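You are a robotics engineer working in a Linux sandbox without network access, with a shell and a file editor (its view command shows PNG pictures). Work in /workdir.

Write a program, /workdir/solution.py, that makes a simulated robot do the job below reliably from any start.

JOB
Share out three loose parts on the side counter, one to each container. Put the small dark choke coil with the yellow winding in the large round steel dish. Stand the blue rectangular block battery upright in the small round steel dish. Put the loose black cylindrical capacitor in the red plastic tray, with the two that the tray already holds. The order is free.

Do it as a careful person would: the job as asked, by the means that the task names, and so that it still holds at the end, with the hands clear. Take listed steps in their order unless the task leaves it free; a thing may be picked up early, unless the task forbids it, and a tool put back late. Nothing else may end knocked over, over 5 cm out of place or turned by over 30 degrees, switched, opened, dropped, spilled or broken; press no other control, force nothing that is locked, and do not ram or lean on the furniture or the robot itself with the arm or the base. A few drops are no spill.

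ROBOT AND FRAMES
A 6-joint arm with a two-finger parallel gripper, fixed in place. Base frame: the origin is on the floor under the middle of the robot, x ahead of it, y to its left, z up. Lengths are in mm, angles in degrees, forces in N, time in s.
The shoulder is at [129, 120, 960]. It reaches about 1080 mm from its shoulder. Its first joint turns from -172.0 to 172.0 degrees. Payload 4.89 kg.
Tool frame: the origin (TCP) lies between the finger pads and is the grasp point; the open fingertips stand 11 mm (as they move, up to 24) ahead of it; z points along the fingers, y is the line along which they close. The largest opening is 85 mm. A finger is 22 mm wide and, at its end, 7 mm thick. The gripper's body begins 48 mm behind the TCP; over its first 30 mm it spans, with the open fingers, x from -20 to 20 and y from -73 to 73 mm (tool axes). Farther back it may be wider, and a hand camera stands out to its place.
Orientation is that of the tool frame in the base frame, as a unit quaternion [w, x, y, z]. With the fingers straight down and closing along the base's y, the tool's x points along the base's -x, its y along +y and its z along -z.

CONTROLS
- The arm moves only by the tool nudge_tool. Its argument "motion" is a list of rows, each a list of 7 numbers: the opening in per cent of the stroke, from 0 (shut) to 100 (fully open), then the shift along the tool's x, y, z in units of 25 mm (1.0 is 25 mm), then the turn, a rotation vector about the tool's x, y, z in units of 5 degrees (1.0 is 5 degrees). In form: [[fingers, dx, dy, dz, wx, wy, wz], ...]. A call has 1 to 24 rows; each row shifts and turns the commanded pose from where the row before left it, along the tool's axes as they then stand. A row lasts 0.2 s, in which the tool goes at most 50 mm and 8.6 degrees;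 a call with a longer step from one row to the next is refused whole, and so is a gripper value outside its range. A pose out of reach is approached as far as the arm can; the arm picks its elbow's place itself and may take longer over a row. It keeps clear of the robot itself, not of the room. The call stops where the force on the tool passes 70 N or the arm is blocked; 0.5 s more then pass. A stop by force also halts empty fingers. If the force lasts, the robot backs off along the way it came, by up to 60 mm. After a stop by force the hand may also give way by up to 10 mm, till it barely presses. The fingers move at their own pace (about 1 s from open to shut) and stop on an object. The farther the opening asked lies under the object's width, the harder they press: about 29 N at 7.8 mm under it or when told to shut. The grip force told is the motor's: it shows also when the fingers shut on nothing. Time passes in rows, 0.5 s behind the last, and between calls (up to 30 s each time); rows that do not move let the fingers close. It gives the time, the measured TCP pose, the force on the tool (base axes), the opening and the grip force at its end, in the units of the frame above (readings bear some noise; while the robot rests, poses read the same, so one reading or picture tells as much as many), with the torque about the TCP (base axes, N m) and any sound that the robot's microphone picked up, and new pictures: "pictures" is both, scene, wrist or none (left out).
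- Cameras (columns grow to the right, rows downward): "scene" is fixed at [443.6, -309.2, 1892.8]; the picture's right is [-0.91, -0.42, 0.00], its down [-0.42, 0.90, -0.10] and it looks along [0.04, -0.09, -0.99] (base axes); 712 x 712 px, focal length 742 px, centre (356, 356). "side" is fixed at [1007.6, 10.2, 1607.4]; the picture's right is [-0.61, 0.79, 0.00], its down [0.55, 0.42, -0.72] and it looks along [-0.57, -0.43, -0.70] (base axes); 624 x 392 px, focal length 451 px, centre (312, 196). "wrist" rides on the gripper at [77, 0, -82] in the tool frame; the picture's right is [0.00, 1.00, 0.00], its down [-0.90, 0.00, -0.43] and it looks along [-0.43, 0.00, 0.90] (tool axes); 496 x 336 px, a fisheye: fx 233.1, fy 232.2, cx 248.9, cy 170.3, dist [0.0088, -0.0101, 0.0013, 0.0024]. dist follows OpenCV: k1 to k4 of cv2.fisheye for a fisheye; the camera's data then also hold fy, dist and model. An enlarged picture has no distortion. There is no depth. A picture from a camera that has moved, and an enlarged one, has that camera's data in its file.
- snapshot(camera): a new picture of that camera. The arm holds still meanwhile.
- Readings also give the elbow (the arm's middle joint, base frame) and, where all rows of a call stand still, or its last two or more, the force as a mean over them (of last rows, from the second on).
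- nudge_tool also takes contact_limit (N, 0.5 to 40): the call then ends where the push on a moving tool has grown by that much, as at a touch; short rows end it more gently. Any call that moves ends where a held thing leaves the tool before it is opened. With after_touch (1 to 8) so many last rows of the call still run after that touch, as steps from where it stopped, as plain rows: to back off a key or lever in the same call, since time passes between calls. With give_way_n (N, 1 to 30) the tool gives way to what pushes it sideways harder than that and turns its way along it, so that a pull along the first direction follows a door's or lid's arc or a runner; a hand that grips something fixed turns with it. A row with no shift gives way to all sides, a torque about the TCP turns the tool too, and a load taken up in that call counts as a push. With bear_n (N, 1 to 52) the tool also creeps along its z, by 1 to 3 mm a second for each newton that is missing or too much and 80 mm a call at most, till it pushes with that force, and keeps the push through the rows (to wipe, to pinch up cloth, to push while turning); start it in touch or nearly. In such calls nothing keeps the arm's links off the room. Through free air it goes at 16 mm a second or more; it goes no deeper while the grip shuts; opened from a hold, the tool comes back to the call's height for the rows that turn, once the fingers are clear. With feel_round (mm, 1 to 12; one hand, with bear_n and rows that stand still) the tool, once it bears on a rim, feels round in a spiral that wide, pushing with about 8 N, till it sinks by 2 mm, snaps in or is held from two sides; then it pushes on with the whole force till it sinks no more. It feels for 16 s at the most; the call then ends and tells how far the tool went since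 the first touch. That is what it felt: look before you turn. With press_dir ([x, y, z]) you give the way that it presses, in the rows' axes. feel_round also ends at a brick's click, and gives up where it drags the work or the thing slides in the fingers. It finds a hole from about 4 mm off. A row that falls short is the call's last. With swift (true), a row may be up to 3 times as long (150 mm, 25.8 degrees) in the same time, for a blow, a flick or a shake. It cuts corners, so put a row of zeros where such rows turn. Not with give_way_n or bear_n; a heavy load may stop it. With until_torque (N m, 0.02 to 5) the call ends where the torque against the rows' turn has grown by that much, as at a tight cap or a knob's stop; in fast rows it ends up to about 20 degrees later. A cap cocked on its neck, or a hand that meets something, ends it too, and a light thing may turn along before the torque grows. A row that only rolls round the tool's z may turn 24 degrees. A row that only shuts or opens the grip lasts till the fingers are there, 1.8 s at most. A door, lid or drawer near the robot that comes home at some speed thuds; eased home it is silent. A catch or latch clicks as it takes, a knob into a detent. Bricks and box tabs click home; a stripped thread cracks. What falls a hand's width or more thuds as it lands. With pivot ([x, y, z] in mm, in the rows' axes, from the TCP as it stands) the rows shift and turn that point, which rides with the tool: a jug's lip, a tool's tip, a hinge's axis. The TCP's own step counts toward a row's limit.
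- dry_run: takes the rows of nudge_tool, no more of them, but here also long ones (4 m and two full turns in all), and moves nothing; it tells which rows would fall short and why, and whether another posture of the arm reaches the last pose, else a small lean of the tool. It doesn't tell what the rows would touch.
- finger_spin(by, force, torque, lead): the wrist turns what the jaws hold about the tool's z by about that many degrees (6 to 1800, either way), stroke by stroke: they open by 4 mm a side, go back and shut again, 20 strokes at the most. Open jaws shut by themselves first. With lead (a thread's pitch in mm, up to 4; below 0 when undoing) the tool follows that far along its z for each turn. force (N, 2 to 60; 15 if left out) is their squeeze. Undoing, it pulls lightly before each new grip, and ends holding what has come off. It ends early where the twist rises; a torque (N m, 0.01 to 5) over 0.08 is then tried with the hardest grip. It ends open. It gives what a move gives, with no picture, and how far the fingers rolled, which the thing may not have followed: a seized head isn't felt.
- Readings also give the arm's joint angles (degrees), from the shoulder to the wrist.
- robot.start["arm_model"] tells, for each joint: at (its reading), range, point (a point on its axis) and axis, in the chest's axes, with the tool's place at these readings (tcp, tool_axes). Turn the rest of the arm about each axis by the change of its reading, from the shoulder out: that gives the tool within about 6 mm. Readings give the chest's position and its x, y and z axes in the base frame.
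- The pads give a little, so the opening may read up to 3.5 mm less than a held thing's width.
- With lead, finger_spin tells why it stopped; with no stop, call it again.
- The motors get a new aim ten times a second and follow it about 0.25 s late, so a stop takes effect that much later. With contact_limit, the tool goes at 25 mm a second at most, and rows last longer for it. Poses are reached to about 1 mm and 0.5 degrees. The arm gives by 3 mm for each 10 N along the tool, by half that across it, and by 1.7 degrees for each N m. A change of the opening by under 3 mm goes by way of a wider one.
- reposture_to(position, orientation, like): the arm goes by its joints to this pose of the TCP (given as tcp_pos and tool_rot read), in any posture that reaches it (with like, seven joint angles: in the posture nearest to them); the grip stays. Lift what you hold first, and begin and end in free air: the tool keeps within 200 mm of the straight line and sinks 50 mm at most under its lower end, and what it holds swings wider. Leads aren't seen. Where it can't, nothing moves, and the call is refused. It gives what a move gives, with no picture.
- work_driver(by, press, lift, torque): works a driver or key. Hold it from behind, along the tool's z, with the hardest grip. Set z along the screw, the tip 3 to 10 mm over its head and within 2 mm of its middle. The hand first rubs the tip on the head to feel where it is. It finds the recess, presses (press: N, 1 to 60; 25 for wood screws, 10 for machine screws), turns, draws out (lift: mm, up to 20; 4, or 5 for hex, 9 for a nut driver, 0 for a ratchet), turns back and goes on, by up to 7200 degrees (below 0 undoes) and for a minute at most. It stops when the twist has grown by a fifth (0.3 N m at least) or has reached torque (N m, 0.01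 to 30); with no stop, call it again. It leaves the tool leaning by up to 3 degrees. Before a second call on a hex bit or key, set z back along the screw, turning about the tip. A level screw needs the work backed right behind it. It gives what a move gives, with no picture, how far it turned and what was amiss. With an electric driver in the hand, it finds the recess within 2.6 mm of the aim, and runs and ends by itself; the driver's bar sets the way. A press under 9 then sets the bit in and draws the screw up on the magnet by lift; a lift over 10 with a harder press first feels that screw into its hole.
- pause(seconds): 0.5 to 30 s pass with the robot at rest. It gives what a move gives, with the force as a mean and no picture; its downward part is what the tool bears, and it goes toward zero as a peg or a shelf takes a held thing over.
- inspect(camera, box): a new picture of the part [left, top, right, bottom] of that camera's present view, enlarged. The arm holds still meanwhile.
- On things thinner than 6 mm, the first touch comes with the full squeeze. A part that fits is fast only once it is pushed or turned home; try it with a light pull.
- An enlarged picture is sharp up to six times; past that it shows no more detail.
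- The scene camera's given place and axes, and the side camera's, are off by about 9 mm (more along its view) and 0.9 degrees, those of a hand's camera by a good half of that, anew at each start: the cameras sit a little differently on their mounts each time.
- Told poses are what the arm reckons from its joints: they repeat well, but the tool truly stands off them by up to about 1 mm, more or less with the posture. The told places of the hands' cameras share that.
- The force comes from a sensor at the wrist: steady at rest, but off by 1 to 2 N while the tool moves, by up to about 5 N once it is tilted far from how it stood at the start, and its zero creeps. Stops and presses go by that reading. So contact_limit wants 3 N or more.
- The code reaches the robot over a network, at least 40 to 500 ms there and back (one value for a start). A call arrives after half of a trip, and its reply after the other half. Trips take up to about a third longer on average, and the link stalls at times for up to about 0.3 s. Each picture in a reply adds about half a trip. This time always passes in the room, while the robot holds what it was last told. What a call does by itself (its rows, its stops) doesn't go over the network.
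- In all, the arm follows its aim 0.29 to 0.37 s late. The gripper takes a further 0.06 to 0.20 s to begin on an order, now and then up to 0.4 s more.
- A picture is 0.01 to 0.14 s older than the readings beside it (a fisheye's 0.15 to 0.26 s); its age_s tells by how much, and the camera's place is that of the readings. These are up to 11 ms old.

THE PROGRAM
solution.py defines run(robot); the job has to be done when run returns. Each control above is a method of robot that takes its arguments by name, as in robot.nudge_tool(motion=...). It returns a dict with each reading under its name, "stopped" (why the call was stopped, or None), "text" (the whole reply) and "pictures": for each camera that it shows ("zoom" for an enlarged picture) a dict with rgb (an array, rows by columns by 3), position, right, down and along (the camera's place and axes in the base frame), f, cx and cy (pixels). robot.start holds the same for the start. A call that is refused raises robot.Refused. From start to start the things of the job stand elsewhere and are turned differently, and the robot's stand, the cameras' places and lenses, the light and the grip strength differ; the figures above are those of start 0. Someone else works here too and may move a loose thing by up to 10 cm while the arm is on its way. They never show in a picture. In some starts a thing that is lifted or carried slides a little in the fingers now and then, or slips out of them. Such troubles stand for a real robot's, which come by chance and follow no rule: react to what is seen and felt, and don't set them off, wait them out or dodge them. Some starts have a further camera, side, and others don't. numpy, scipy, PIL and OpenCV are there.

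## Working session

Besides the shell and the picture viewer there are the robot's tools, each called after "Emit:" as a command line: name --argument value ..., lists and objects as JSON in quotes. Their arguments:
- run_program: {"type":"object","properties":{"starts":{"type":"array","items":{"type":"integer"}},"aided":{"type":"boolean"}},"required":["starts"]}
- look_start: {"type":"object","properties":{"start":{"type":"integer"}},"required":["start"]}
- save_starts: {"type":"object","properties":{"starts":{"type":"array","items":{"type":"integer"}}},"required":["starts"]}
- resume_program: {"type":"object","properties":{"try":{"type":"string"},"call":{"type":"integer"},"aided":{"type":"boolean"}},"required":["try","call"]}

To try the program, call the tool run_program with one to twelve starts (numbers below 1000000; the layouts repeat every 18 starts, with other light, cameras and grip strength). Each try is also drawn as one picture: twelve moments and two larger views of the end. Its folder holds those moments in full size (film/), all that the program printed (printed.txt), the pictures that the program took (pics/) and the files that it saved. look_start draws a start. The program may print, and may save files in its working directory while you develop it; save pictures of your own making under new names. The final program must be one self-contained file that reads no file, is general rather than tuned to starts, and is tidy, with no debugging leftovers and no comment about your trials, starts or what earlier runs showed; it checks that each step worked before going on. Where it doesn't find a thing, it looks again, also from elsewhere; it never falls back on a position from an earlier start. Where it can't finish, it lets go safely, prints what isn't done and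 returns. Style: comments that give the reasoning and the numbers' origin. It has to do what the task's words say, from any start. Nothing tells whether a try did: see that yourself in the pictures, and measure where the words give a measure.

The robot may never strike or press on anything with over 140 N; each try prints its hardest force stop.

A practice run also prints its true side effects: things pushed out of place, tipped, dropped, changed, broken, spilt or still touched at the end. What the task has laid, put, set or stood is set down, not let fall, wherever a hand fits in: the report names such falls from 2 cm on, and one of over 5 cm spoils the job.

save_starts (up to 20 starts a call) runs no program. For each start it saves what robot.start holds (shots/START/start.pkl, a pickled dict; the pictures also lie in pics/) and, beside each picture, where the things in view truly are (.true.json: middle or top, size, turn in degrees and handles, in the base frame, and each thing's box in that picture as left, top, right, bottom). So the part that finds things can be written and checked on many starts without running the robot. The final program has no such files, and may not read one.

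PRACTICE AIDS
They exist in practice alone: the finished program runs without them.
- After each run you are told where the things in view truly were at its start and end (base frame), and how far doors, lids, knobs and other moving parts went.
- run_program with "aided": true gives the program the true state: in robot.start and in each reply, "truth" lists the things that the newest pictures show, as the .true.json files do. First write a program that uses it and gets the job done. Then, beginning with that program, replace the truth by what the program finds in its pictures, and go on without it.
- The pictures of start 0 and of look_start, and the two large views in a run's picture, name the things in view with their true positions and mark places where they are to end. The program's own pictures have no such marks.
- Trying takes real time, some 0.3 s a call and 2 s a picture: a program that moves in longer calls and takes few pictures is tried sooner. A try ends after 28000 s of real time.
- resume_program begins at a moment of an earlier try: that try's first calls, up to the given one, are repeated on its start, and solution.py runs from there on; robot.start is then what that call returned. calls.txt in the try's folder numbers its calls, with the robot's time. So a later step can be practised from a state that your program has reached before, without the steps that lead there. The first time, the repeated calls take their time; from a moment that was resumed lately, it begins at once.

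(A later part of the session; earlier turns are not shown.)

```bash
cd /workdir; cat > cal0.py <<'EOF'
import pickle,sys,cv2,numpy as np,itertools,time
from scipy.spatial.transform import Rotation as Rot
from scipy.optimize import least_squares
class Cam:
    def __init__(s,pic,fix=np.zeros(6)):
        s.pic=pic; s.rgb=pic['rgb']
        R=np.c_[pic['right'],pic['down'],pic['along']]
        s.pos=pic['position']+R@fix[:3]; s.R=R@Rot.from_rotvec(np.radians(fix[3:6])).as_matrix()
        s.f=np.array([pic['f'],pic.get('fy',pic['f'])]); s.c=np.array([pic['cx'],pic['cy']])-OFF; s.k=pic.get('dist')
    def proj(s,P):
        q=(np.asarray(P,float)-s.pos)@s.R
        if s.k is None: return q[...,:2]/q[...,2:]*s.f+s.c
        r=np.hypot(q[...,0],q[...,1])+1e-9; t=np.arctan2(r,q[...,2]); k=s.k
        td=t*(1+k[0]*t**2+k[1]*t**4+k[2]*t**6+k[3]*t**8)
        return q[...,:2]*(td/r)[...,None]*s.f+s.c
    def ray(s,uv):
        m=(np.asarray(uv,float)-s.c)/s.f
        if s.k is not None:
            td=np.linalg.norm(m,axis=-1,keepdims=True)+1e-9; t=td; k=s.k
            for _ in range(5): t=td/(1+k[0]*t**2+k[1]*t**4+k[2]*t**6+k[3]*t**8)
            m=m*np.tan(t)/td
        return np.concatenate([m,np.ones_like(m[...,:1])],-1)@s.R.T
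    def hit(s,uv,z):
        d=s.ray(uv); return s.pos+d*((z-s.pos[2])/d[...,2:])
    def top(s,c,half,z,res=1.):
        g=np.arange(-half,half,res); X,Y=np.meshgrid(c[0]+g,c[1]+g)
        uv=s.proj(np.dstack([X,Y,np.full_like(X,z)])).astype(np.float32)
        return cv2.remap(s.rgb,uv[...,0],uv[...,1],cv2.INTER_LINEAR),uv
OFF=0.5
def calibrate(pics,c,z0=790.,verbose=True):
    x=np.r_[np.zeros(6),z0]; half=200
    for reach in (22,5):
        cams=[Cam(p,x) for p in pics]; tops=[];ok=[]
        for cam in cams:
            im,uv=cam.top(c,half,x[6]); g=np.log(im.astype(np.float32).mean(2)+10)
            tops.append(cv2.GaussianBlur(g,(0,0),1)-cv2.GaussianBlur(g,(0,0),5))
            m=im.astype(np.float32).mean(2)
            ok.append((uv[...,1]>3)&(uv[...,1]<195)&(abs(uv[...,0]-249)<190)&(im.min(2)>0.5*np.median(m[m>30])))
        M=[]; w=20
        for i,j in itertools.combinations(range(len(cams)),2):
            A=[];B=[]
            for v in range(w+reach,2*half-w-reach,24):
                for u in range(w+reach,2*half-w-reach,24):
                    if not(ok[i][v-w:v+w,u-w:u+w].all() and ok[j][v-w:v+w,u-w:u+w].all()): continue
                    s=cv2.matchTemplate(tops[j][v-w-reach:v+w+reach,u-w-reach:u+w+reach],tops[i][v-w:v+w,u-w:u+w],cv2.TM_CCOEFF_NORMED)
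                    _,mx,_,(a,b)=cv2.minMaxLoc(s)
                    if mx<0.5 or min(a,b)==0 or max(a,b)==2*reach: continue
                    da=(s[b,a-1]-s[b,a+1])/(2*(s[b,a-1]-2*mx+s[b,a+1])); db=(s[b-1,a]-s[b+1,a])/(2*(s[b-1,a]-2*mx+s[b+1,a]))
                    P=np.array([c[0]-half+u,c[1]-half+v,x[6]]); A.append(P); B.append(P+[a+da-reach,b+db-reach,0])
            if A: M.append((i,j,cams[i].proj(A),cams[j].proj(B)))
        def res(y):
            C=[Cam(p,y) for p in pics]
            return np.concatenate([(C[i].hit(a,y[6])-C[j].hit(b,y[6]))[:,:2].ravel() for i,j,a,b in M]+[y[:3]/20,y[3:6]/2])
        x=least_squares(res,x,loss='soft_l1',f_scale=0.5).x
        r=res(x)
        if verbose: print([len(m[2]) for m in M],x.round(2),np.median(abs(r)).round(2))
    return x
if __name__=='__main__':
  for s in (0,4,8):
    o=pickle.load(open(f'runs/003_start{s}/out.pkl','rb'))
    pics=[o[f'c{i}'][1]['pictures']['wrist'] for i in range(6)]
    for OFF in (0,0.5):
        t=time.time(); x=calibrate(pics,(600,-380)); 
    for sub in [(0,1,3,4),(0,2,5),(1,2,4),(0,3,5),(0,2,4)]:
        print(sub,calibrate([pics[i] for i in sub],(600,-380),verbose=False).round(2))
    print(time.time()-t)
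EOF
python3 cal0.py
```

```text
[82, 50, 70, 81, 74, 44, 67, 79, 68, 64, 51, 57, 65, 62, 85] [ 2.390e+00  4.040e+00 -4.290e+00  2.800e-01  4.600e-01 -5.100e-01
  7.896e+02] 0.15
[93, 59, 76, 95, 91, 48, 76, 93, 81, 62, 59, 69, 69, 73, 94] [ 2.390e+00  4.160e+00 -4.530e+00  2.900e-01  4.600e-01 -5.000e-01
  7.896e+02] 0.14
[81, 49, 70, 81, 74, 46, 66, 81, 68, 65, 52, 57, 66, 61, 85] [ 2.3400e+00  4.0300e+00 -4.5500e+00  3.9000e-01  3.5000e-01 -5.2000e-01
  7.8959e+02] 0.15
[93, 59, 76, 95, 91, 50, 77, 93, 81, 65, 59, 69, 69, 73, 94] [ 2.350e+00  4.060e+00 -4.560e+00  4.000e-01  3.400e-01 -5.000e-01
  7.896e+02] 0.14
(0, 1, 3, 4) [ 2.3600e+00  4.6500e+00 -5.4700e+00  4.7000e-01  3.3000e-01 -4.8000e-01
  7.8984e+02]
(0, 2, 5) [ 2.3200e+00  4.0000e+00 -3.2800e+00  4.4000e-01  3.2000e-01 -4.0000e-01
  7.8909e+02]
(1, 2, 4) [ 2.2000e+00  4.3500e+00 -6.2200e+00  3.7000e-01  2.9000e-01 -1.9000e-01
  7.8933e+02]
(0, 3, 5) [ 2.430e+00  4.900e+00 -5.870e+00  4.900e-01  3.100e-01 -4.100e-01
  7.904e+02]
(0, 2, 4) [ 1.7000e+00  3.4900e+00 -2.1000e+00  4.8000e-01  5.6000e-01 -8.5000e-01
  7.8803e+02]
4.402363538742065
[56, 45, 44, 60, 54, 47, 57, 62, 44, 56, 46, 49, 43, 51, 56] [-9.300e-01  2.560e+00  5.900e-01 -4.100e-01 -4.000e-02  1.900e-01
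  7.897e+02] 0.25
[56, 47, 56, 64, 65, 50, 61, 68, 49, 59, 45, 52, 48, 57, 57] [-8.3000e-01  3.1100e+00 -2.8600e+00 -4.6000e-01 -6.0000e-02  1.9000e-01
  7.8953e+02] 0.21
[56, 44, 44, 61, 55, 49, 58, 62, 44, 56, 45, 45, 45, 53, 59] [-9.2000e-01  2.2900e+00  1.0000e+00 -3.1000e-01 -1.6000e-01  1.7000e-01
  7.8971e+02] 0.25
[57, 47, 56, 63, 65, 51, 61, 69, 49, 59, 45, 52, 49, 57, 58] [-8.5000e-01  3.0200e+00 -2.8600e+00 -3.5000e-01 -1.8000e-01  1.9000e-01
  7.8952e+02] 0.22
(0, 1, 3, 4) [-8.500e-01  3.170e+00 -3.550e+00 -3.500e-01 -1.600e-01  1.300e-01
  7.895e+02]
(0, 2, 5) [-7.4000e-01  2.2400e+00  1.8300e+00 -3.0000e-01 -2.3000e-01  2.9000e-01
  7.8968e+02]
(1, 2, 4) [-1.0200e+00  2.4900e+00  2.7300e+00 -1.9000e-01 -1.9000e-01  3.4000e-01
  7.8887e+02]
(0, 3, 5) [-4.6000e-01  3.6000e+00 -2.7000e+00 -2.8000e-01 -1.2000e-01 -3.3000e-01
  7.8852e+02]
(0, 2, 4) [ 1.2000e-01  1.8700e+00  1.8100e+00 -2.9000e-01 -5.3000e-01  8.5000e-01
  7.8863e+02]
4.065380811691284
[55, 31, 51, 57, 48, 35, 55, 58, 35, 45, 34, 30, 45, 43, 46] [-1.9900e+00  5.4200e+00 -6.7000e-01 -1.4000e-01 -7.0000e-02 -4.0000e-02
  7.8983e+02] 0.24
[50, 35, 51, 53, 53, 44, 53, 68, 39, 46, 31, 41, 54, 52, 46] [-2.1200e+00  5.7600e+00 -2.2600e+00 -1.6000e-01 -5.0000e-02 -4.0000e-02
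  7.8961e+02] 0.18
[53, 30, 48, 56, 47, 36, 55, 58, 35, 45, 34, 31, 45, 44, 48] [-2.0700e+00  5.3400e+00 -7.5000e-01 -3.0000e-02 -1.9000e-01 -2.0000e-02
  7.8982e+02] 0.23
[50, 35, 51, 53, 53, 44, 53, 68, 39, 46, 31, 40, 54, 52, 46] [-2.160e+00  5.650e+00 -2.210e+00 -5.000e-02 -1.700e-01 -3.000e-02
  7.896e+02] 0.18
(0, 1, 3, 4) [-1.7300e+00  6.2500e+00 -3.4500e+00 -1.0000e-02 -1.9000e-01 -2.6000e-01
  7.8945e+02]
(0, 2, 5) [-2.0700e+00  3.7600e+00  6.2800e+00  2.0000e-02 -2.0000e-01  1.2000e-01
  7.8987e+02]
(1, 2, 4) [-2.6400e+00  4.7800e+00  2.2200e+00 -0.0000e+00 -1.0000e-01 -2.0000e-02
  7.9005e+02]
(0, 3, 5) [-1.3300e+00  5.7800e+00 -1.5600e+00 -0.0000e+00 -1.3000e-01 -7.2000e-01
  7.8943e+02]
(0, 2, 4) [-2.4700e+00  4.4800e+00  2.0000e+00 -1.5000e-01  4.0000e-02 -5.5000e-01
  7.9185e+02]
3.823643922805786
```

```bash
cd /workdir; cat > t1.py <<'EOF'
from cal0 import *
import cal0
np.set_printoptions(suppress=True)
for s in (0,4,8):
  o=pickle.load(open(f'runs/003_start{s}/out.pkl','rb'))
  z=o['c0z'][1]['pictures']['zoom']; w=o['c0'][1]['pictures']['wrist']
  print({k:(v if k!='rgb' else v.shape) for k,v in z.items() if k in('f','cx','cy','rgb')})
  for cal0.OFF in (0,.5):
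    a=Cam(z).top((600,-380),80,790,.5)[0].mean(2); b=Cam(w).top((600,-380),80,790,.5)[0].mean(2)
    print(cal0.OFF,cv2.phaseCorrelate(cv2.GaussianBlur(a,(0,0),2),cv2.GaussianBlur(b,(0,0),2),cv2.createHanningWindow((320,320),cv2.CV_64F)))
o=pickle.load(open(f'runs/003_start0/out.pkl','rb'))
ims=[[o[f'{n}{j}'][1]['pictures']['zoom']['rgb'][...,::-1] for j in range(3)] for n in ['scrap tray','screw dish','sorting dish']]
cv2.imwrite('tmp/a.png',np.vstack([np.hstack(r) for r in ims]))
EOF
python3 t1.py
```

```text
{'f': 255.8, 'cx': 250.0, 'cy': 350.3, 'rgb': (496, 496, 3)}
0 ((-0.1474741375965607, 0.8469663272647381), 0.7119826337159774)
0.5 ((-0.1755617179964304, 0.5847305838962029), 0.7715935631492408)
{'f': 255.8, 'cx': 250.0, 'cy': 350.3, 'rgb': (496, 496, 3)}
0 ((0.03696800570560299, 0.4731656946403575), 0.5143775541289419)
0.5 ((-0.06346459186207198, 0.3455638253590507), 0.5295037838476915)
{'f': 255.8, 'cx': 250.0, 'cy': 350.3, 'rgb': (496, 496, 3)}
0 ((-0.08544298296274633, 0.697353934710577), 0.49924748989119755)
0.5 ((-0.10223161729157937, 0.5492102769340192), 0.539797602984217)
```

View /workdir/tmp/a.png

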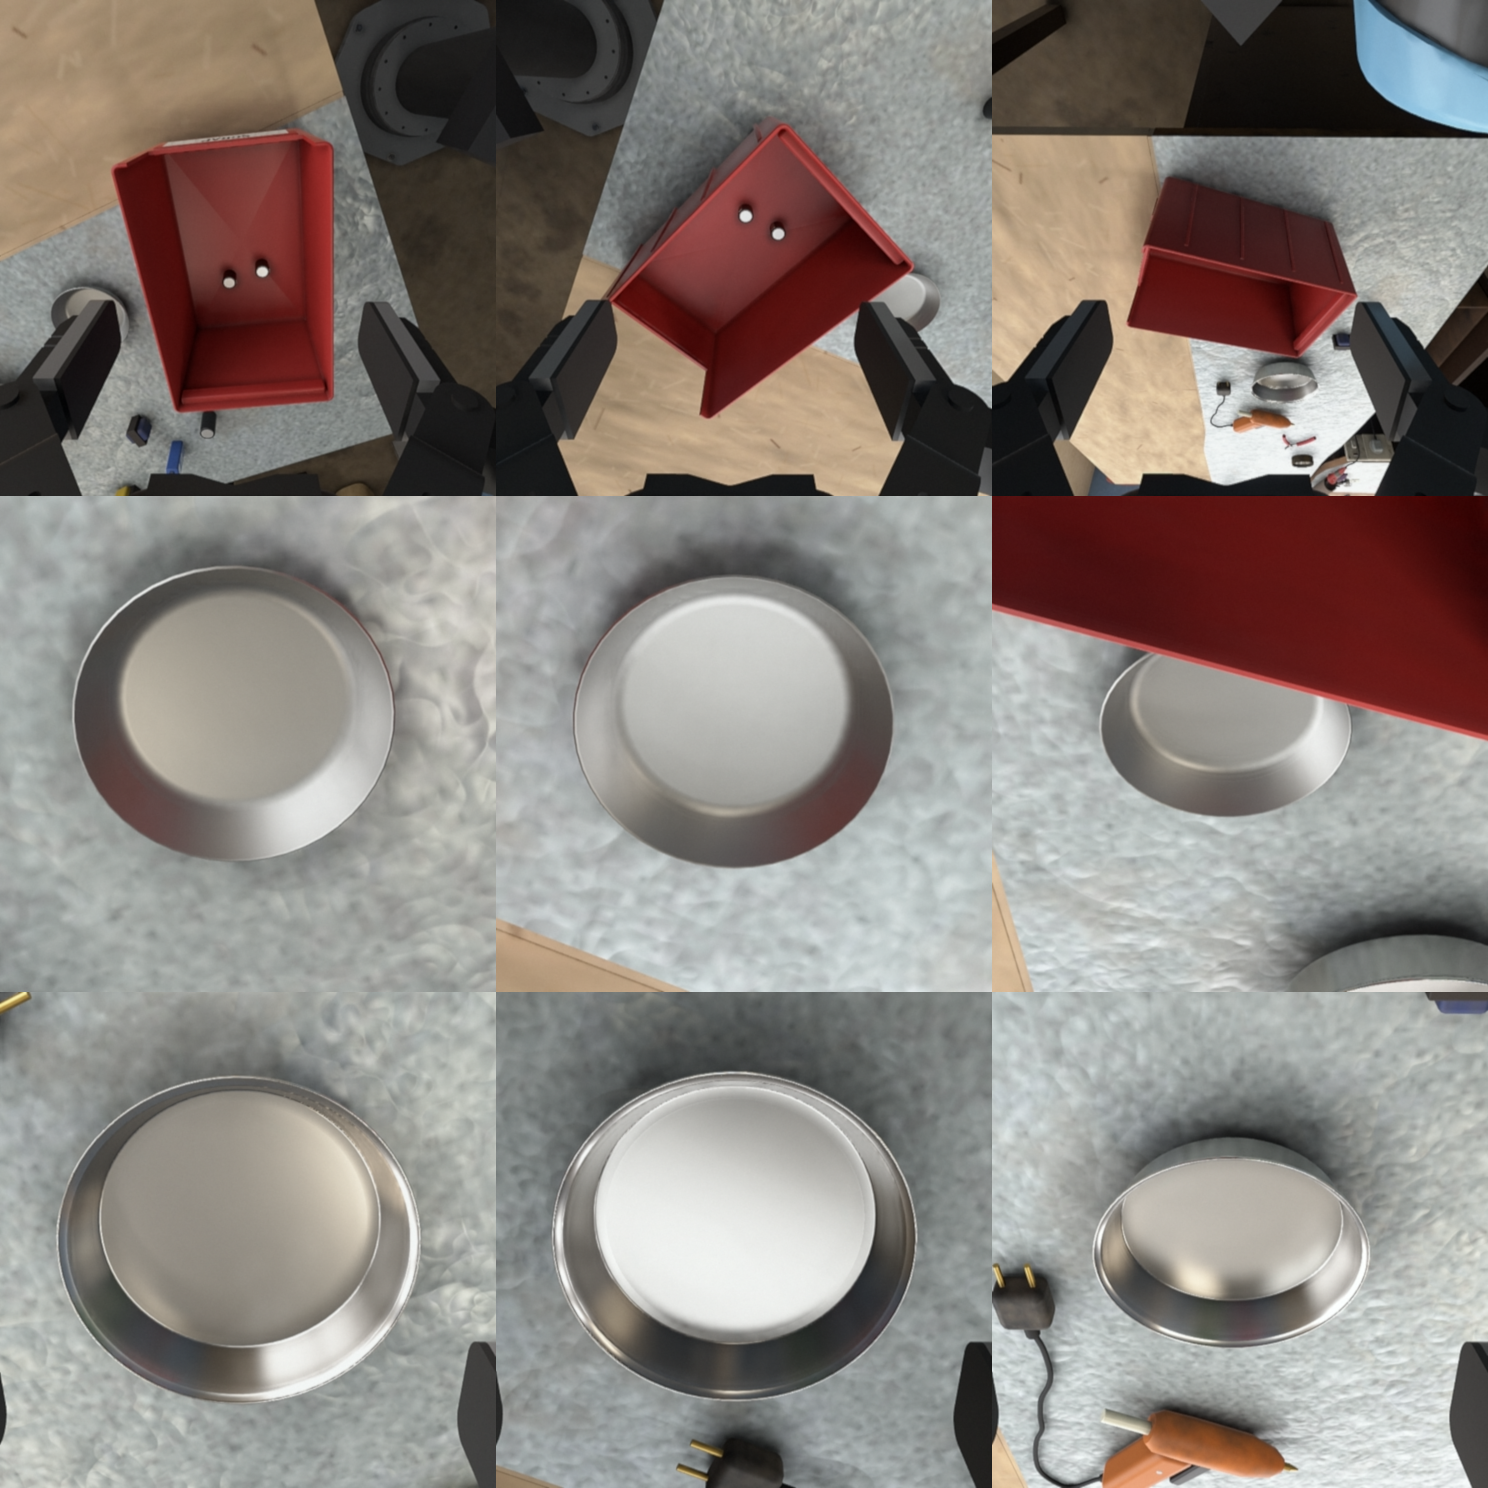

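```bash
cd /workdir; cat > t2.py <<'EOF'
from cal0 import *
np.set_printoptions(suppress=True)
o=pickle.load(open(f'runs/003_start0/out.pkl','rb'))
fix=np.array([2.35,4.06,-4.5,.4,.34,-.5])
def view(cam,c,yaw,z,hx,hy,res):
    X,Y=np.meshgrid(np.arange(-hx,hx,res),np.arange(-hy,hy,res)); a=np.radians(yaw)
    P=np.dstack([c[0]+X*np.cos(a)-Y*np.sin(a),c[1]+X*np.sin(a)+Y*np.cos(a),0*X+z])
    uv=cam.proj(P).astype(np.float32); im=cv2.remap(cam.rgb,uv[...,0],uv[...,1],cv2.INTER_CUBIC)[...,::-1]
    im=(255*(im/255.)**.7).astype(np.uint8).copy()
    for x in range(-120,121,10):
        for y in range(-130,131,10): cv2.circle(im,(int((x+hx)/res),int((y+hy)/res)),1 if (x%50 or y%50) else 2,(0,255,255),-1)
    return im
C=lambda n:Cam(o[n][1]['pictures']['zoom'],fix)
row=[view(C(f'scrap tray{j}'),(334,-392),-64,z,95,140,.4) for z in (915,794) for j in (0,1)]
cv2.imwrite('tmp/a.png',np.hstack(row))
# side elevation of the tray wall
cam=C('scrap tray2'); Y,Z=np.meshgrid(np.arange(-140,140,.4),np.arange(930,780,-.4)); a=np.radians(-64); X=-74+0*Y
P=np.dstack([334+X*np.cos(a)-Y*np.sin(a),-392+X*np.sin(a)+Y*np.cos(a),Z]); uv=cam.proj(P).astype(np.float32)
el=(255*(cv2.remap(cam.rgb,uv[...,0],uv[...,1],cv2.INTER_CUBIC)[...,::-1]/255.)**.6).astype(np.uint8)
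cv2.imwrite('tmp/b.png',el)
# radial profiles
for n,c,zs in [('screw dish',(486,-528),range(790,816,2)),('sorting dish',(696,-607),list(range(790,800,2))+list(range(826,838,2)))]:
    for z in zs:
        S=0
        for j in (0,1,2):
            cam=C(f'{n}{j}'); r=np.arange(20,85,.25); t=np.linspace(0,2*np.pi,180)
            P=np.dstack([c[0]+r*np.cos(t)[:,None],c[1]+r*np.sin(t)[:,None],z+0*r*t[:,None]]); uv=cam.proj(P).astype(np.float32)
            g=cv2.remap(np.log(cam.rgb.mean(2)+10).astype(np.float32),uv[...,0],uv[...,1],cv2.INTER_LINEAR)
            S=S+np.sqrt(abs(np.gradient(g,axis=1))).mean(0)
        print(n,z,r[S.argmax()],S.max().round(3))
EOF
python3 t2.py
```

```text
screw dish 790 34.5 0.424
screw dish 792 34.75 0.441
screw dish 794 33.75 0.422
screw dish 796 32.25 0.358
screw dish 798 49.25 0.36
screw dish 800 47.75 0.391
screw dish 802 46.5 0.476
screw dish 804 46.0 0.567
screw dish 806 44.75 0.543
screw dish 808 43.75 0.551
screw dish 810 45.75 0.441
screw dish 812 43.0 0.397
screw dish 814 42.25 0.357
sorting dish 790 67.25 0.43
sorting dish 792 66.25 0.457
sorting dish 794 65.5 0.497
sorting dish 796 64.5 0.556
sorting dish 798 63.75 0.531
sorting dish 826 75.5 0.619
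sorting dish 828 73.0 0.625
sorting dish 830 72.0 0.634
sorting dish 832 71.75 0.583
sorting dish 834 68.75 0.5
sorting dish 836 67.5 0.45
```

View /workdir/tmp/a.png

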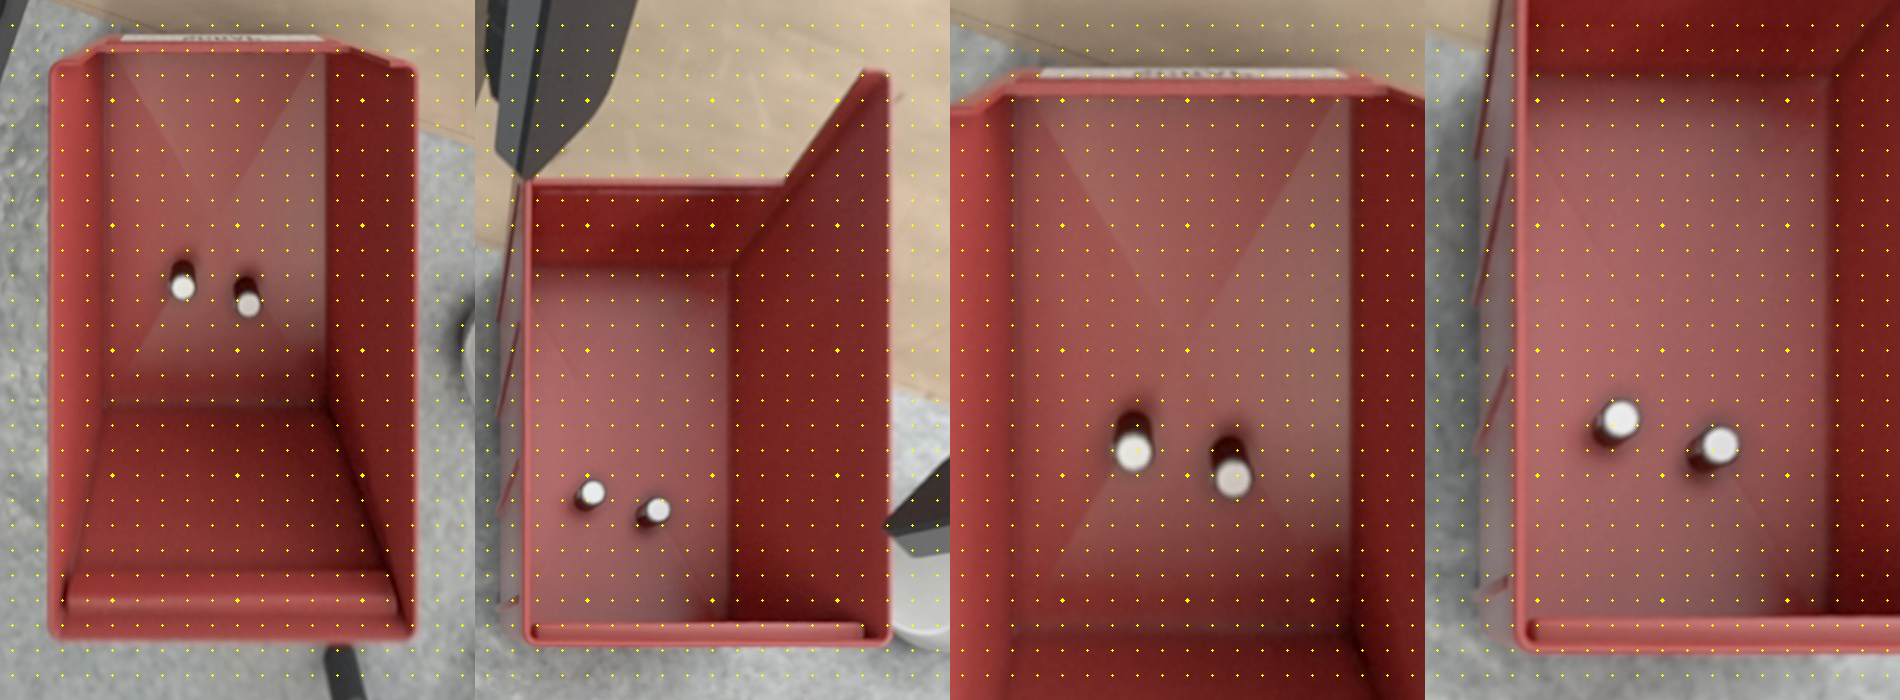

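View /workdir/tmp/b.png

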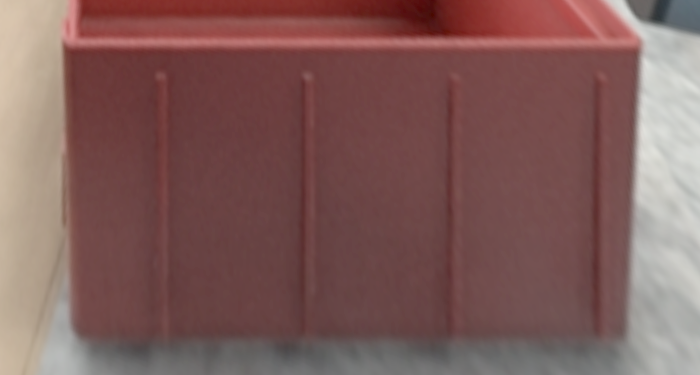

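```bash
cd /workdir; mkdir -p src; cat > src/a_head.py <<'EOF'
import itertools
from dataclasses import dataclass

import cv2
import numpy as np
from scipy.optimize import least_squares, minimize
from scipy.spatial.transform import Rotation


class Trouble(Exception):
    """A step did not work out; the job takes a fresh look and tries again."""


def turn(axis, degrees):
    return Rotation.from_euler(axis, degrees, degrees=True).as_matrix()


def block(x, y, z):
    """The corners of the box that spans the three ranges."""
    return np.array(list(itertools.product(x, y, z)), float)


def circle(radius, z=0.0, n=24):
    a = np.linspace(0, 2 * np.pi, n, endpoint=False)
    return np.c_[radius * np.cos(a), radius * np.sin(a), np.full(n, z)]

EOF
cat > src/arm0.py <<'EOF'

def orient(yaw, tilt):
    return turn('z', yaw) @ np.diag([-1.0, 1.0, -1.0]) @ turn('y', tilt)


def tip_ahead(gap):
    return 24.3 - 57 + np.sqrt(57 ** 2 - (gap / 2 - 6) ** 2)


def hand_points(gap):
    a, tip = gap / 2, tip_ahead(gap)
    def grid(x, y, z):
        return block(*(np.linspace(lo, hi, int(abs(hi - lo) / 7) + 2) for lo, hi in (x, y, z)))
    finger = [grid((-11, 11), (a, a + 7.5), (tip, tip - 6)),
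              grid((-11, 11), (a, a + 14), (tip - 6, tip - 38)),
              grid((-18, 18), (a, a + 24), (tip - 37, tip - 38))]
    for s in np.linspace(0, 1, 8):
        y, z = (1 - s) * (a + 32) + s * (62 + gap / 8), (1 - s) * (tip - 43) + s * -68
        finger.append(block((-18, -6, 6, 18), (y - 12, y), (z,)))
    finger = np.vstack(finger + [block((-18, 0, 18), (62 + gap / 8,), (-80, -92))])
    camera = grid((62, 98), (-17, 17), (-82, -83))
    box = grid((-54, -30), (-18, 18), (-83, -84))
    backs = block((-54, 98), (-18, 0, 18), (-95, -108, -120))
    palm = grid((-20, 20), (-21, 21), (-48, -49))
    body = [circle(40, z, 20) for z in (-100, -130, -160, -200)] + [circle(60, z, 20) for z in (-240, -300)]
    return np.vstack([finger, finger * [1, -1, 1], camera, box, backs, palm] + body)


class Obstacles:
    ORIGIN, SIZE = np.array([-100, -1100]), 1400

    def __init__(self):
        self.layers = []

    def add(self, outlines, top, width=None):
        free = np.full((self.SIZE, self.SIZE), 255, np.uint8)
        for o in outlines:
            pts = np.round(o[:, :2] - self.ORIGIN).astype(np.int32)
            if width:
                cv2.polylines(free, [pts], True, 0, width)
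            else:
                cv2.fillConvexPoly(free, cv2.convexHull(pts), 0)
        self.layers.append((cv2.distanceTransform(free, cv2.DIST_L2, 5), top))

    def clearance(self, points):
        cell = np.clip(np.round(points[..., :2] - self.ORIGIN).astype(int), 0, self.SIZE - 1)
        out = np.full(points.shape[:-2], 999.0)
        for distance, top in self.layers:
            d = np.hypot(distance[cell[..., 1], cell[..., 0]], np.maximum(points[..., 2] - top, 0))
            out = np.minimum(out, d.min(-1))
        return out


class Arm:
    def __init__(self, robot):
        self.robot, self.reading = robot, robot.start
        self.model = robot.start['arm_model']
        self.opening, self.yaw = 85.0, 0.0

    @property
    def position(self):
        return np.array(self.reading['tcp_pos'], float)

    @property
    def axes(self):
        return Rotation.from_quat(np.roll(self.reading['tool_rot'], -1)).as_matrix()

    @property
    def pose(self):
        axes = self.axes
        yaw = np.degrees(np.arctan2(-axes[0, 1], axes[1, 1]))
        self.yaw += (yaw - self.yaw + 180) % 360 - 180
        return np.r_[self.position, self.yaw, np.degrees(np.arctan2(axes[2, 0], -axes[2, 2]))]

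    def forward(self, joints):
        m = self.model
        rot, shift, lines = np.array(self.reading['chest axes']).T, np.array(self.reading['chest position']), []
        for angle, point, axis in zip(np.radians(joints - m['at']), np.array(m['point']), np.array(m['axis'])):
            lines.append((rot @ point + shift, rot @ axis))
            step = cv2.Rodrigues(axis * angle)[0]
            rot, shift = rot @ step, shift + rot @ (point - step @ point)
        tcp = rot @ m['tcp'] + shift
        points, axes = np.array(lines).transpose(1, 0, 2)
        return tcp, rot @ np.array(m['tool_axes']).T, np.c_[np.cross(axes, tcp - points), 300 * axes].T

    def reaches(self, pose):
        joints = np.array(self.reading['joint angles'], float)
        joints[6] -= pose[3] - self.pose[3]
        goal = orient(*pose[3:])
        low, high = np.array(self.model['range']).T
        for _ in range(30):
            tcp, axes, jacobian = self.forward(joints)
            miss = np.r_[pose[:3] - tcp, 300 * cv2.Rodrigues(goal @ axes.T)[0].ravel()]
            if np.linalg.norm(miss) < 0.5:
                inside = np.minimum(joints - low, high - joints)[high > low]
                return inside.min() > 12 and 30 < joints[5] < 150
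            step = np.degrees(np.linalg.lstsq(jacobian, miss, rcond=1e-4)[0])
            joints = np.clip(joints + step * min(1, 20 / abs(step).max()), low, high)
        return False

    def send(self, rows, **options):
        for i in range(0, len(rows), 24):
            motion = [[self.opening / 0.85, *map(float, row)] for row in rows[i:i + 24]]
            self.reading = self.robot.nudge_tool(motion=motion, pictures='none', **options)
            if self.reading['stopped']:
                break
        self.pose
        return self.reading['stopped']

    def move(self, goal, step=30.0, **options):
        start = self.pose
        way = goal - start
        n = int(np.ceil(max(np.linalg.norm(way[:3]) / step, np.linalg.norm(way[3:]) / 7, 1)))
        pace = np.r_[0.35, 0.7, np.ones(n - 1), 0.6, 0.25] if n > 1 and not options else np.ones(n)
        position, axes, rows = self.position, self.axes, []
        for s in np.cumsum(pace) / pace.sum():
            pose = start + s * way
            new = orient(*pose[3:])
            rows.append(np.r_[axes.T @ (pose[:3] - position) / 25, Rotation.from_matrix(axes.T @ new).as_rotvec(degrees=True) / 5])
            position, axes = pose[:3], new
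        return self.send(rows, **options)

    def fingers(self, opening):
        self.opening = float(np.clip(opening, 0, 85))
        return self.send([np.zeros(6)] * 2)
EOF
cat > src/aided.py <<'EOF'

import pickle
LOG=open('log.txt','w')
def log(*a): print(*a,file=LOG,flush=True)
def rc(p): return np.round(p,1).tolist()
SIZE={'block battery':(26,18,48),'old choke':(40,34,32),'new capacitor':(21,21,30),'blue':(34,30,28),'burst':(16,16,18)}
def run(robot):
    arm=Arm(robot); W={}; shots=[]
    def upd(r):
        for t in r['truth']:
            n=t['name']
            if n=='old choke' and t['size'][0]<38: n='blue'
            if n=='screw dish' and 'top' not in t: continue
            c=np.array(t.get('centre',t.get('top')))
            if n in W and n!='burst capacitor' and np.linalg.norm(W[n][0]-c)>2: log('   moved',n,rc(W[n][0]),rc(c),t['yaw'],t.get('tilt'))
            W[n]=(c,t['yaw'],t.get('tilt',0))
    def look(tag,P,half):
        q=arm.axes.T@(P-arm.position)-[77,0,-82]
        d=np.array([q[1],q@[-.9,0,-.43],q@[-.43,0,.9]]); th=np.arctan2(np.hypot(*d[:2]),d[2]); uv=d[:2]/np.hypot(*d[:2])*th*233+[249,170]
        h=min(233*np.arctan(half/np.linalg.norm(d)),140)
        r=robot.inspect(camera='wrist',box=[int(max(uv[0]-h,0)),int(max(uv[1]-h,0)),int(min(uv[0]+h,496)),int(min(uv[1]+h,336))])
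        upd(r); shots.append((tag,r['pictures']['zoom'],r['truth'],arm.pose,arm.reading['finger_gap'])); return r
    def go(p,**k):
        s=arm.move(np.array(p,float),**k); log('go',rc(p),rc(arm.pose-p),s,arm.reading['finger_gap'],arm.reading['finger_force'],arm.reading['wrist_force'],arm.reading.get('sound'),arm.reading['time_s']); return s
    def obstacles(skip):
        o=Obstacles()
        for n,s in SIZE.items():
            if n in W and n!=skip:
                c,y,_=W[n]; o.add([block(*[(-v/2,v/2) for v in s])@turn('z',y).T+c],c[2]+s[2]/2)
        c,y,_=W['scrap tray']; R=turn('z',y)
        o.add([np.array([[-72,-113,0],[72,-113,0],[72,113,0],[-72,113,0]])@R.T+c],915,6)
        o.add([circle(9)+R@[u,v,0]+c for u,v in((-22,30),(16,41))],812)
        o.add([circle(40)+W['screw dish'][0]],810,10); o.add([circle(70)+W['sorting dish'][0]],832,10)
        return o
    def best(c):
        for s,p,*x in sorted(c,key=lambda t:-t[0]):
            if arm.reaches(p) and arm.reaches(p+[0,0,90,0,0]): return (s,p,*x)
    def places(n,dest,tilt,w,off,o):
        c=W[dest][0]; fl={'scrap tray':794,'screw dish':793,'sorting dish':796}[dest]; R={'scrap tray':40,'screw dish':0,'sorting dish':30}[dest]
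        sp=block(np.arange(-R,R+1,10),np.arange(-R,R+1,10),[0]); sp=sp[np.linalg.norm(sp,axis=1)<=R]; H=hand_points(w+12); out=[]
        for yaw in range(-225,135,15):
            Rm=orient(yaw,tilt); P=np.r_[c[:2],fl+SIZE[n][2]/2]+sp-Rm@off
            cl=o.clearance(P[:,None]+np.vstack([H@Rm.T,circle(SIZE[n][0]/2,-10)+Rm@off]))
            out+=[(min(k,15)-np.linalg.norm(s)/10-abs(yaw-arm.pose[3])/100,np.r_[p,yaw,tilt],k) for k,p,s in zip(cl,P,sp)]
        return out
    upd(robot.start); shots.append(('scene',robot.start['pictures']['scene'],robot.start['truth'],arm.pose,85))
    c=np.mean([W[n][0] for n in('block battery','old choke','new capacitor','screw dish')],0); c[2]=790
    for i,(yaw,tilt,h,dx,dy) in enumerate([(40,0,300,60,0),(40,25,340,-50,-40),(-45,0,380,0,0),(-130,25,300,30,-60),(-130,0,340,-40,50)]):
        R=orient(yaw,tilt); ax=R@[-0.2,0,0.98]; P=c+[dx,dy,0]; cam=P-ax*h/-ax[2]
        p=np.r_[cam-R@[77,0,-82],yaw,tilt]
        while not arm.reaches(p): p[:2]*=.97
        go(p); look(f'cal{i}',P,250)
    for n,dest in [('old choke','sorting dish'),('block battery','screw dish'),('new capacitor','scrap tray')]:
        log('==',n)
        for attempt in range(3):
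            c=W[n][0]; p=np.r_[c[:2],970,arm.pose[3],0]
            p=best([(-abs(y-p[3])/100-k,np.r_[c[:2]*(1-.03*k)-orient(y,0)[:2,0]*50,970,y,0]) for y in range(-210,120,30) for k in range(4)])[1]
            go(np.r_[arm.pose[:2],max(arm.pose[2],970),arm.pose[3:]]); go(p); look('over '+n,c,100)
            c,y,tl=W[n]
            if tl>20: log('LYING',n,W[n]); break
            o=obstacles(n); cands=[]; memo={}
            for tilt in (0,10,20,30):
                for yaw,w in ([(a,21) for a in range(-225,135,15)] if 'cap' in n else [(y+90*k,SIZE[n][1-k%2]) for k in range(-5,5)]):
                    R=orient(yaw,tilt); tipz=c[2]+SIZE[n][2]/2-(17 if 'cap' in n else 24)
                    P=np.r_[c[:2],tipz+9]-R[:,2]*(tip_ahead(w)-9); off=R.T@(c-P)
                    if (tilt,w) not in memo: memo[tilt,w]=best(places(n,dest,tilt,w,off,o))
                    if memo[tilt,w] is None: continue
                    k=o.clearance(hand_points(w+14)@R.T+P)
                    cands.append((min(k,12)+memo[tilt,w][0]-tilt/10-abs(yaw-arm.pose[3])/100,np.r_[P,yaw,tilt],w,off,k,memo[tilt,w][2]))
            s,g,w,off,k1,k2=best(cands); log('plan',rc(g),w,k1,k2)
            arm.opening=w+14
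            go(np.r_[g[:2],970,g[3:]]); go(g+[0,0,50,0,0]); look('pre '+n,c,50)
            if np.linalg.norm(W[n][0]-c)>2: continue
            go(g,step=5,contact_limit=6); s=arm.fingers(0); log('grip',s,arm.reading['finger_gap'],arm.reading['finger_force'])
            def held(tag):
                look(tag+n,arm.position+arm.axes@off,40); log('   held',rc(arm.axes.T@(W[n][0]-arm.position)-off),W[n][1:],arm.reading['finger_gap'])
                return arm.reading['finger_gap']>w-6
            held('grip ')
            pl=best(places(n,dest,g[4],w,off,o))[1]
            for h in range(60,200,10):
                path=np.linspace(np.r_[g[:2],g[2]+h,g[3:]],np.r_[pl[:2],g[2]+h,pl[3:]],30)
                pts=np.vstack([hand_points(w),off+circle(20,SIZE[n][2]/2)])
                if min(o.clearance(pts@orient(*q[3:]).T+q[:3]) for q in path)>25: break
            s=go(path[0],step=20)
            if s: log(arm.reading['text'])
            if held('lift '):
                s=go(path[-1],step=25)
                if s: log(arm.reading['text'])
            if not held('carry '):
                log('LOST'); robot.pause(seconds=1); arm.fingers(60); go(arm.pose+[0,0,40,0,0]); look('lost '+n,np.r_[arm.position[:2],790],150); upd(robot.snapshot(camera='scene')); continue
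            look('dest '+dest,W[dest][0],{'scrap tray':170,'screw dish':90,'sorting dish':120}[dest])
            o=obstacles(n); _,pl,k=best(places(n,dest,g[4],w,off,o)); log('place',rc(pl),k)
            go(np.r_[pl[:2],path[0][2],pl[3:]]); s=go(pl+[0,0,20,0,0],step=5,contact_limit=4)
            if not s: s=go(pl-[0,0,8,0,0],step=1.5,contact_limit=3)
            held('down '); arm.fingers(w+12); go(arm.pose+[0,0,60,0,0],step=10); look('after '+n,W[n][0],80); log('end',W[n])
            go(np.r_[arm.pose[:2],970,arm.pose[3:]])
            break
    pickle.dump(shots,open('shots.pkl','wb'))
EOF
cat src/a_head.py src/arm0.py src/aided.py > solution.py; python3 - <<'EOF'
import pickle,numpy as np,time,os
os.chdir('/workdir/tmp'); import sys; sys.path.insert(0,'/workdir')
from solution import *
class R: start=pickle.load(open('/workdir/shots/0/start.pkl','rb'))
a=Arm(R); print(a.pose); print(a.forward(np.array([-52.5, 63.4, 0.0, 20.4, 83.7, 90.0, -52.1]))[:2])
t=time.time()
for p in [(745,-639,826),(745,-639,916),(808,-552,840),(808,-552,970),(863,-422,970)]:
    print(p,[int(a.reaches(np.r_[p,y,tl])) for y,tl in[(0,0),(-200,0),(-220,0),(-200,20),(110,20),(130,0),(0,-15)]])
print(time.time()-t,len(hand_points(30)))
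EOF
```

```text
[ 481.9  -88.1 1235.6    0.     0. ]
(array([ 695.67615892, -607.94926992,  950.2573914 ]), array([[-0.99997564,  0.00690564, -0.00110731],
       [ 0.00690404,  0.99997524,  0.00144448],
       [ 0.00111717,  0.0014368 , -0.99999836]]))
(745, -639, 826) [0, 0, 0, 1, 1, 0, 1]
(745, -639, 916) [0, 0, 0, 1, 1, 0, 1]
(808, -552, 840) [0, 0, 0, 1, 1, 0, 1]
(808, -552, 970) [0, 0, 0, 1, 1, 0, 1]
(863, -422, 970) [0, 0, 0, 0, 1, 0, 1]
0.24800825119018555 984
```

```bash
cd /workdir; python3 - <<'EOF'
s=open('src/aided.py').read()
s=s.replace("for tilt in (0,10,20,30):","for tilt in (0,-15,15,25):")
s=s.replace("for k in range(4)])[1]","for k in range(7)])[1]")
s=s.replace("for s,p,*x in sorted(c,key=lambda t:-t[0]):\n","for s,p,*x in sorted(c,key=lambda t:-t[0]):\n            if np.linalg.norm((p[:3]-orient(*p[3:])[:,2]*240)[:2]-[60,0])>925: continue\n")
s=s.replace("go(np.r_[g[:2],970,g[3:]])","go(np.r_[g[:2],960,g[3:]])")
open('src/aided.py','w').write(s)
EOF
cat src/a_head.py src/arm0.py src/aided.py > solution.py
```

```text
(no output)
```

Emit:
run_program --starts '[0,1,13]' --aided true

```text
start 0: the program crashed; ended at 5 s after 2 calls; force stops 0; side effects: none; picture: runs/004_start0/film.png
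truly, at the start (base frame, mm): old choke middle [823.0, -414.0, 806.0], turned 145.0 degrees; sorting dish middle [696.0, -607.0, 811.0], turned -91.0 degrees; block battery middle [690.0, -367.0, 814.0], turned -158.0 degrees; screw dish top [486.0, -528.0, 794.0], turned 3.0 degrees; new capacitor middle [610.0, -342.0, 805.0], turned 41.0 degrees; scrap tray middle [334.0, -392.0, 852.0], turned -64.0 degrees
truly, at the end (base frame, mm): old choke middle [823.0, -414.0, 806.0], turned 145.0 degrees; sorting dish middle [696.0, -607.0, 811.0], turned -91.0 degrees; block battery middle [690.0, -367.0, 814.0], turned -158.0 degrees; screw dish top [486.0, -528.0, 794.0], turned 3.0 degrees; new capacitor middle [610.0, -342.0, 805.0], turned 41.0 degrees; scrap tray middle [334.0, -392.0, 852.0], turned -64.0 degrees; old choke middle [658.0, -431.0, 804.0], turned -135.0 degrees; screw dish middle [486.0, -528.0, 800.0], turned 3.0 degrees; burst capacitor middle [378.0, -390.0, 803.0], turned -154.0 degrees; glue gun plug middle [647.0, -749.0, 801.0], turned -135.0 degrees; burst capacitor middle [352.0, -361.0, 803.0], turned -154.0 degrees; top counter drawer middle [540.0, -301.0, 626.0], slid to 0.0 (shut 0.0, open 290.0); scrap circuit board middle [830.0, -451.0, 593.0], turned -130.0 degrees
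truly, parts that move: top counter drawer slides from 0 (shut) to 290 (open) mm: 0 at the start, 0 to 0 on the way, 0 at the end
Traceback (most recent call last):
  File "solution.py", line 204, in run
    go(p); look(f'cal{i}',P,250)
           ~~~~^^^^^^^^^^^^^^^^^
  File "solution.py", line 173, in look
    upd(r); shots.append((tag,r['pictures']['zoom'],r['truth'],arm.pose,arm.reading['finger_gap'])); return r
    ~~~^^^
  File "solution.py", line 167, in upd
    W[n]=(c,t['yaw'],t.get('tilt',0))
            ~^^^^^^^
KeyError: 'yaw'

start 1: the program crashed; ended at 47 s after 23 calls; force stops 0; side effects: old coil is still touched; picture: runs/004_start1/film.png
truly, at the start (base frame, mm): old choke middle [620.0, -309.0, 806.0], turned -50.0 degrees; sorting dish middle [745.0, -585.0, 811.0], turned 96.0 degrees; block battery middle [653.0, -270.0, 814.0], turned 155.0 degrees; screw dish top [488.0, -513.0, 794.0], turned 62.0 degrees; new capacitor middle [646.0, -347.0, 805.0], turned 41.0 degrees; scrap tray middle [326.0, -354.0, 852.0], turned -60.0 degrees; burst capacitor middle [342.0, -322.0, 803.0], turned -150.0 degrees; burst capacitor middle [370.0, -350.0, 803.0], turned -150.0 degrees; screw dish middle [488.0, -513.0, 800.0], turned 62.0 degrees
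truly, at the end (base frame, mm): old choke middle [744.0, -575.0, 871.0], turned -90.0 degrees; sorting dish middle [745.0, -585.0, 811.0], turned 96.0 degrees; block battery middle [653.0, -270.0, 814.0], turned 155.0 degrees; screw dish top [488.0, -513.0, 794.0], turned 62.0 degrees; new capacitor middle [646.0, -347.0, 805.0], turned 41.0 degrees; scrap tray middle [326.0, -354.0, 852.0], turned -60.0 degrees; glue gun plug middle [683.0, -713.0, 801.0], turned -135.0 degrees; old choke middle [693.0, -396.0, 804.0], turned -135.0 degrees; glue gun middle [897.0, -809.0, 808.0], turned 15.0 degrees; screw dish middle [488.0, -513.0, 800.0], turned 62.0 degrees; glue gun cord middle [799.0, -855.0, 793.0]; lead drawer middle [1050.0, -386.0, 626.0], slid to 250.0 (shut 0.0, open 290.0)
truly, parts that move: lead drawer slides from 0 (shut) to 290 (open) mm: 250 at the start, 250 to 250 on the way, 250 at the end
Traceback (most recent call last):
  File "solution.py", line 241, in run
    if not held('carry '):
           ~~~~^^^^^^^^^^
  File "solution.py", line 228, in held
    look(tag+n,arm.position+arm.axes@off,40); log('   held',rc(arm.axes.T@(W[n][0]-arm.position)-off),W[n][1:],arm.reading['finger_gap'])
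    ~~~~^^^^^^^^^^^^^^^^^^^^^^^^^^^^^^^^^^^^
  File "solution.py", line 173, in look
    upd(r); shots.append((tag,r['pictures']['zoom'],r['truth'],arm.pose,arm.reading['finger_gap'])); return r
    ~~~^^^
  File "solution.py", line 167, in upd
    W[n]=(c,t['yaw'],t.get('tilt',0))
            ~^^^^^^^
KeyError: 'yaw'

start 13: the program crashed; ended at 5 s after 2 calls; force stops 0; side effects: none; picture: runs/004_start13/film.png
truly, at the start (base frame, mm): old choke middle [575.0, -414.0, 806.0], turned -53.0 degrees; sorting dish middle [688.0, -487.0, 811.0], turned 135.0 degrees; block battery middle [562.0, -170.0, 814.0], turned 84.0 degrees; screw dish top [456.0, -500.0, 794.0], turned -71.0 degrees; new capacitor middle [369.0, -256.0, 805.0], turned 76.0 degrees; scrap tray middle [272.0, -317.0, 852.0], turned -139.0 degrees
truly, at the end (base frame, mm): old choke middle [575.0, -414.0, 806.0], turned -53.0 degrees; sorting dish middle [688.0, -487.0, 811.0], turned 135.0 degrees; block battery middle [562.0, -170.0, 814.0], turned 84.0 degrees; screw dish top [456.0, -500.0, 794.0], turned -71.0 degrees; new capacitor middle [369.0, -256.0, 805.0], turned 76.0 degrees; scrap tray middle [272.0, -317.0, 852.0], turned -139.0 degrees; old choke middle [658.0, -360.0, 804.0], turned -135.0 degrees; screw dish middle [456.0, -500.0, 800.0], turned -71.0 degrees; burst capacitor middle [307.0, -327.0, 803.0], turned 131.0 degrees; burst capacitor middle [285.0, -360.0, 803.0], turned 131.0 degrees; top counter drawer middle [540.0, -230.0, 626.0], slid to 0.0 (shut 0.0, open 290.0); glue gun plug middle [647.0, -678.0, 801.0], turned -135.0 degrees
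truly, parts that move: top counter drawer slides from 0 (shut) to 290 (open) mm: 0 at the start, 0 to 0 on the way, 0 at the end
Traceback (most recent call last):
  File "solution.py", line 204, in run
    go(p); look(f'cal{i}',P,250)
           ~~~~^^^^^^^^^^^^^^^^^
  File "solution.py", line 173, in look
    upd(r); shots.append((tag,r['pictures']['zoom'],r['truth'],arm.pose,arm.reading['finger_gap'])); return r
    ~~~^^^
  File "solution.py", line 167, in upd
    W[n]=(c,t['yaw'],t.get('tilt',0))
            ~^^^^^^^
KeyError: 'yaw'
```

```bash
cd /workdir; sed -i "s/W\[n\]=(c,t\['yaw'\],/W[n]=(c,t.get('yaw',0),/; s/c,t\['yaw'\],t.get('tilt'))/c,t.get('yaw'),t.get('tilt'))/; s/rc(c),t\['yaw'\]/rc(c),t.get('yaw')/" src/aided.py; cat src/a_head.py src/arm0.py src/aided.py > solution.py; tail -15 runs/004_start1/log.txt
```

```text
go [556.9, -315.6, 1048.0, -130.0, 0.0] [0.0, -0.8, 0.9, -0.3, 0.1] None 85.3 0.0 [-0.2, -0.4, -0.2] None 20.1
== old choke
go [556.9, -316.4, 1048.9, -130.3, 0.1] [0.0, 0.0, -0.2, 0.0, 0.0] None 85.3 0.0 [-0.4, -0.4, -0.4] None 21.9
go [595.0, -352.3, 970.0, -120.0, 0.0] [0.1, 0.6, -0.1, 0.3, 0.1] None 85.3 0.0 [-0.2, -0.3, 0.3] None 24.2
plan [620.0, -309.0, 821.2, -50.0, 0.0] 34 0.0 14.512134742826904
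go [620.0, -309.0, 960.0, -50.0, 0.0] [0.7, -0.1, 0.2, 0.0, 0.1] None 48.2 0.0 [-0.1, -0.3, 0.0] None 30.3
go [620.0, -309.0, 871.2, -50.0, 0.0] [0.2, 0.1, 0.2, 0.0, 0.1] None 48.2 0.1 [-0.5, -0.7, 0.3] None 32.5
go [620.0, -309.0, 821.2, -50.0, 0.0] [0.6, 0.0, -0.6, 0.0, 0.1] None 48.2 0.1 [-0.6, -0.2, 0.5] None 36.3
grip None 33.5 39.9
   held [0.4, -0.4, -0.4] (-50.0, 0) 33.5
go [620.0, -309.0, 891.2, -50.0, 0.0] [-0.4, 0.5, -0.2, 0.0, 0.1] None 33.5 39.9 [-0.2, -0.4, -1.8] None 41.4
   moved old choke [620.0, -309.0, 806.0] [619.0, -308.0, 876.0] -50.0 0
   held [0.7, -0.1, -0.2] (-50.0, 0) 33.5
go [745.0, -575.0, 891.2, -90.0, 0.0] [-1.3, -0.7, 1.1, -0.3, -0.2] None 33.5 39.6 [-0.7, 0.4, -0.9] None 45.9
   moved old choke [619.0, -308.0, 876.0] [744.0, -575.0, 871.0] -90.0 1
```

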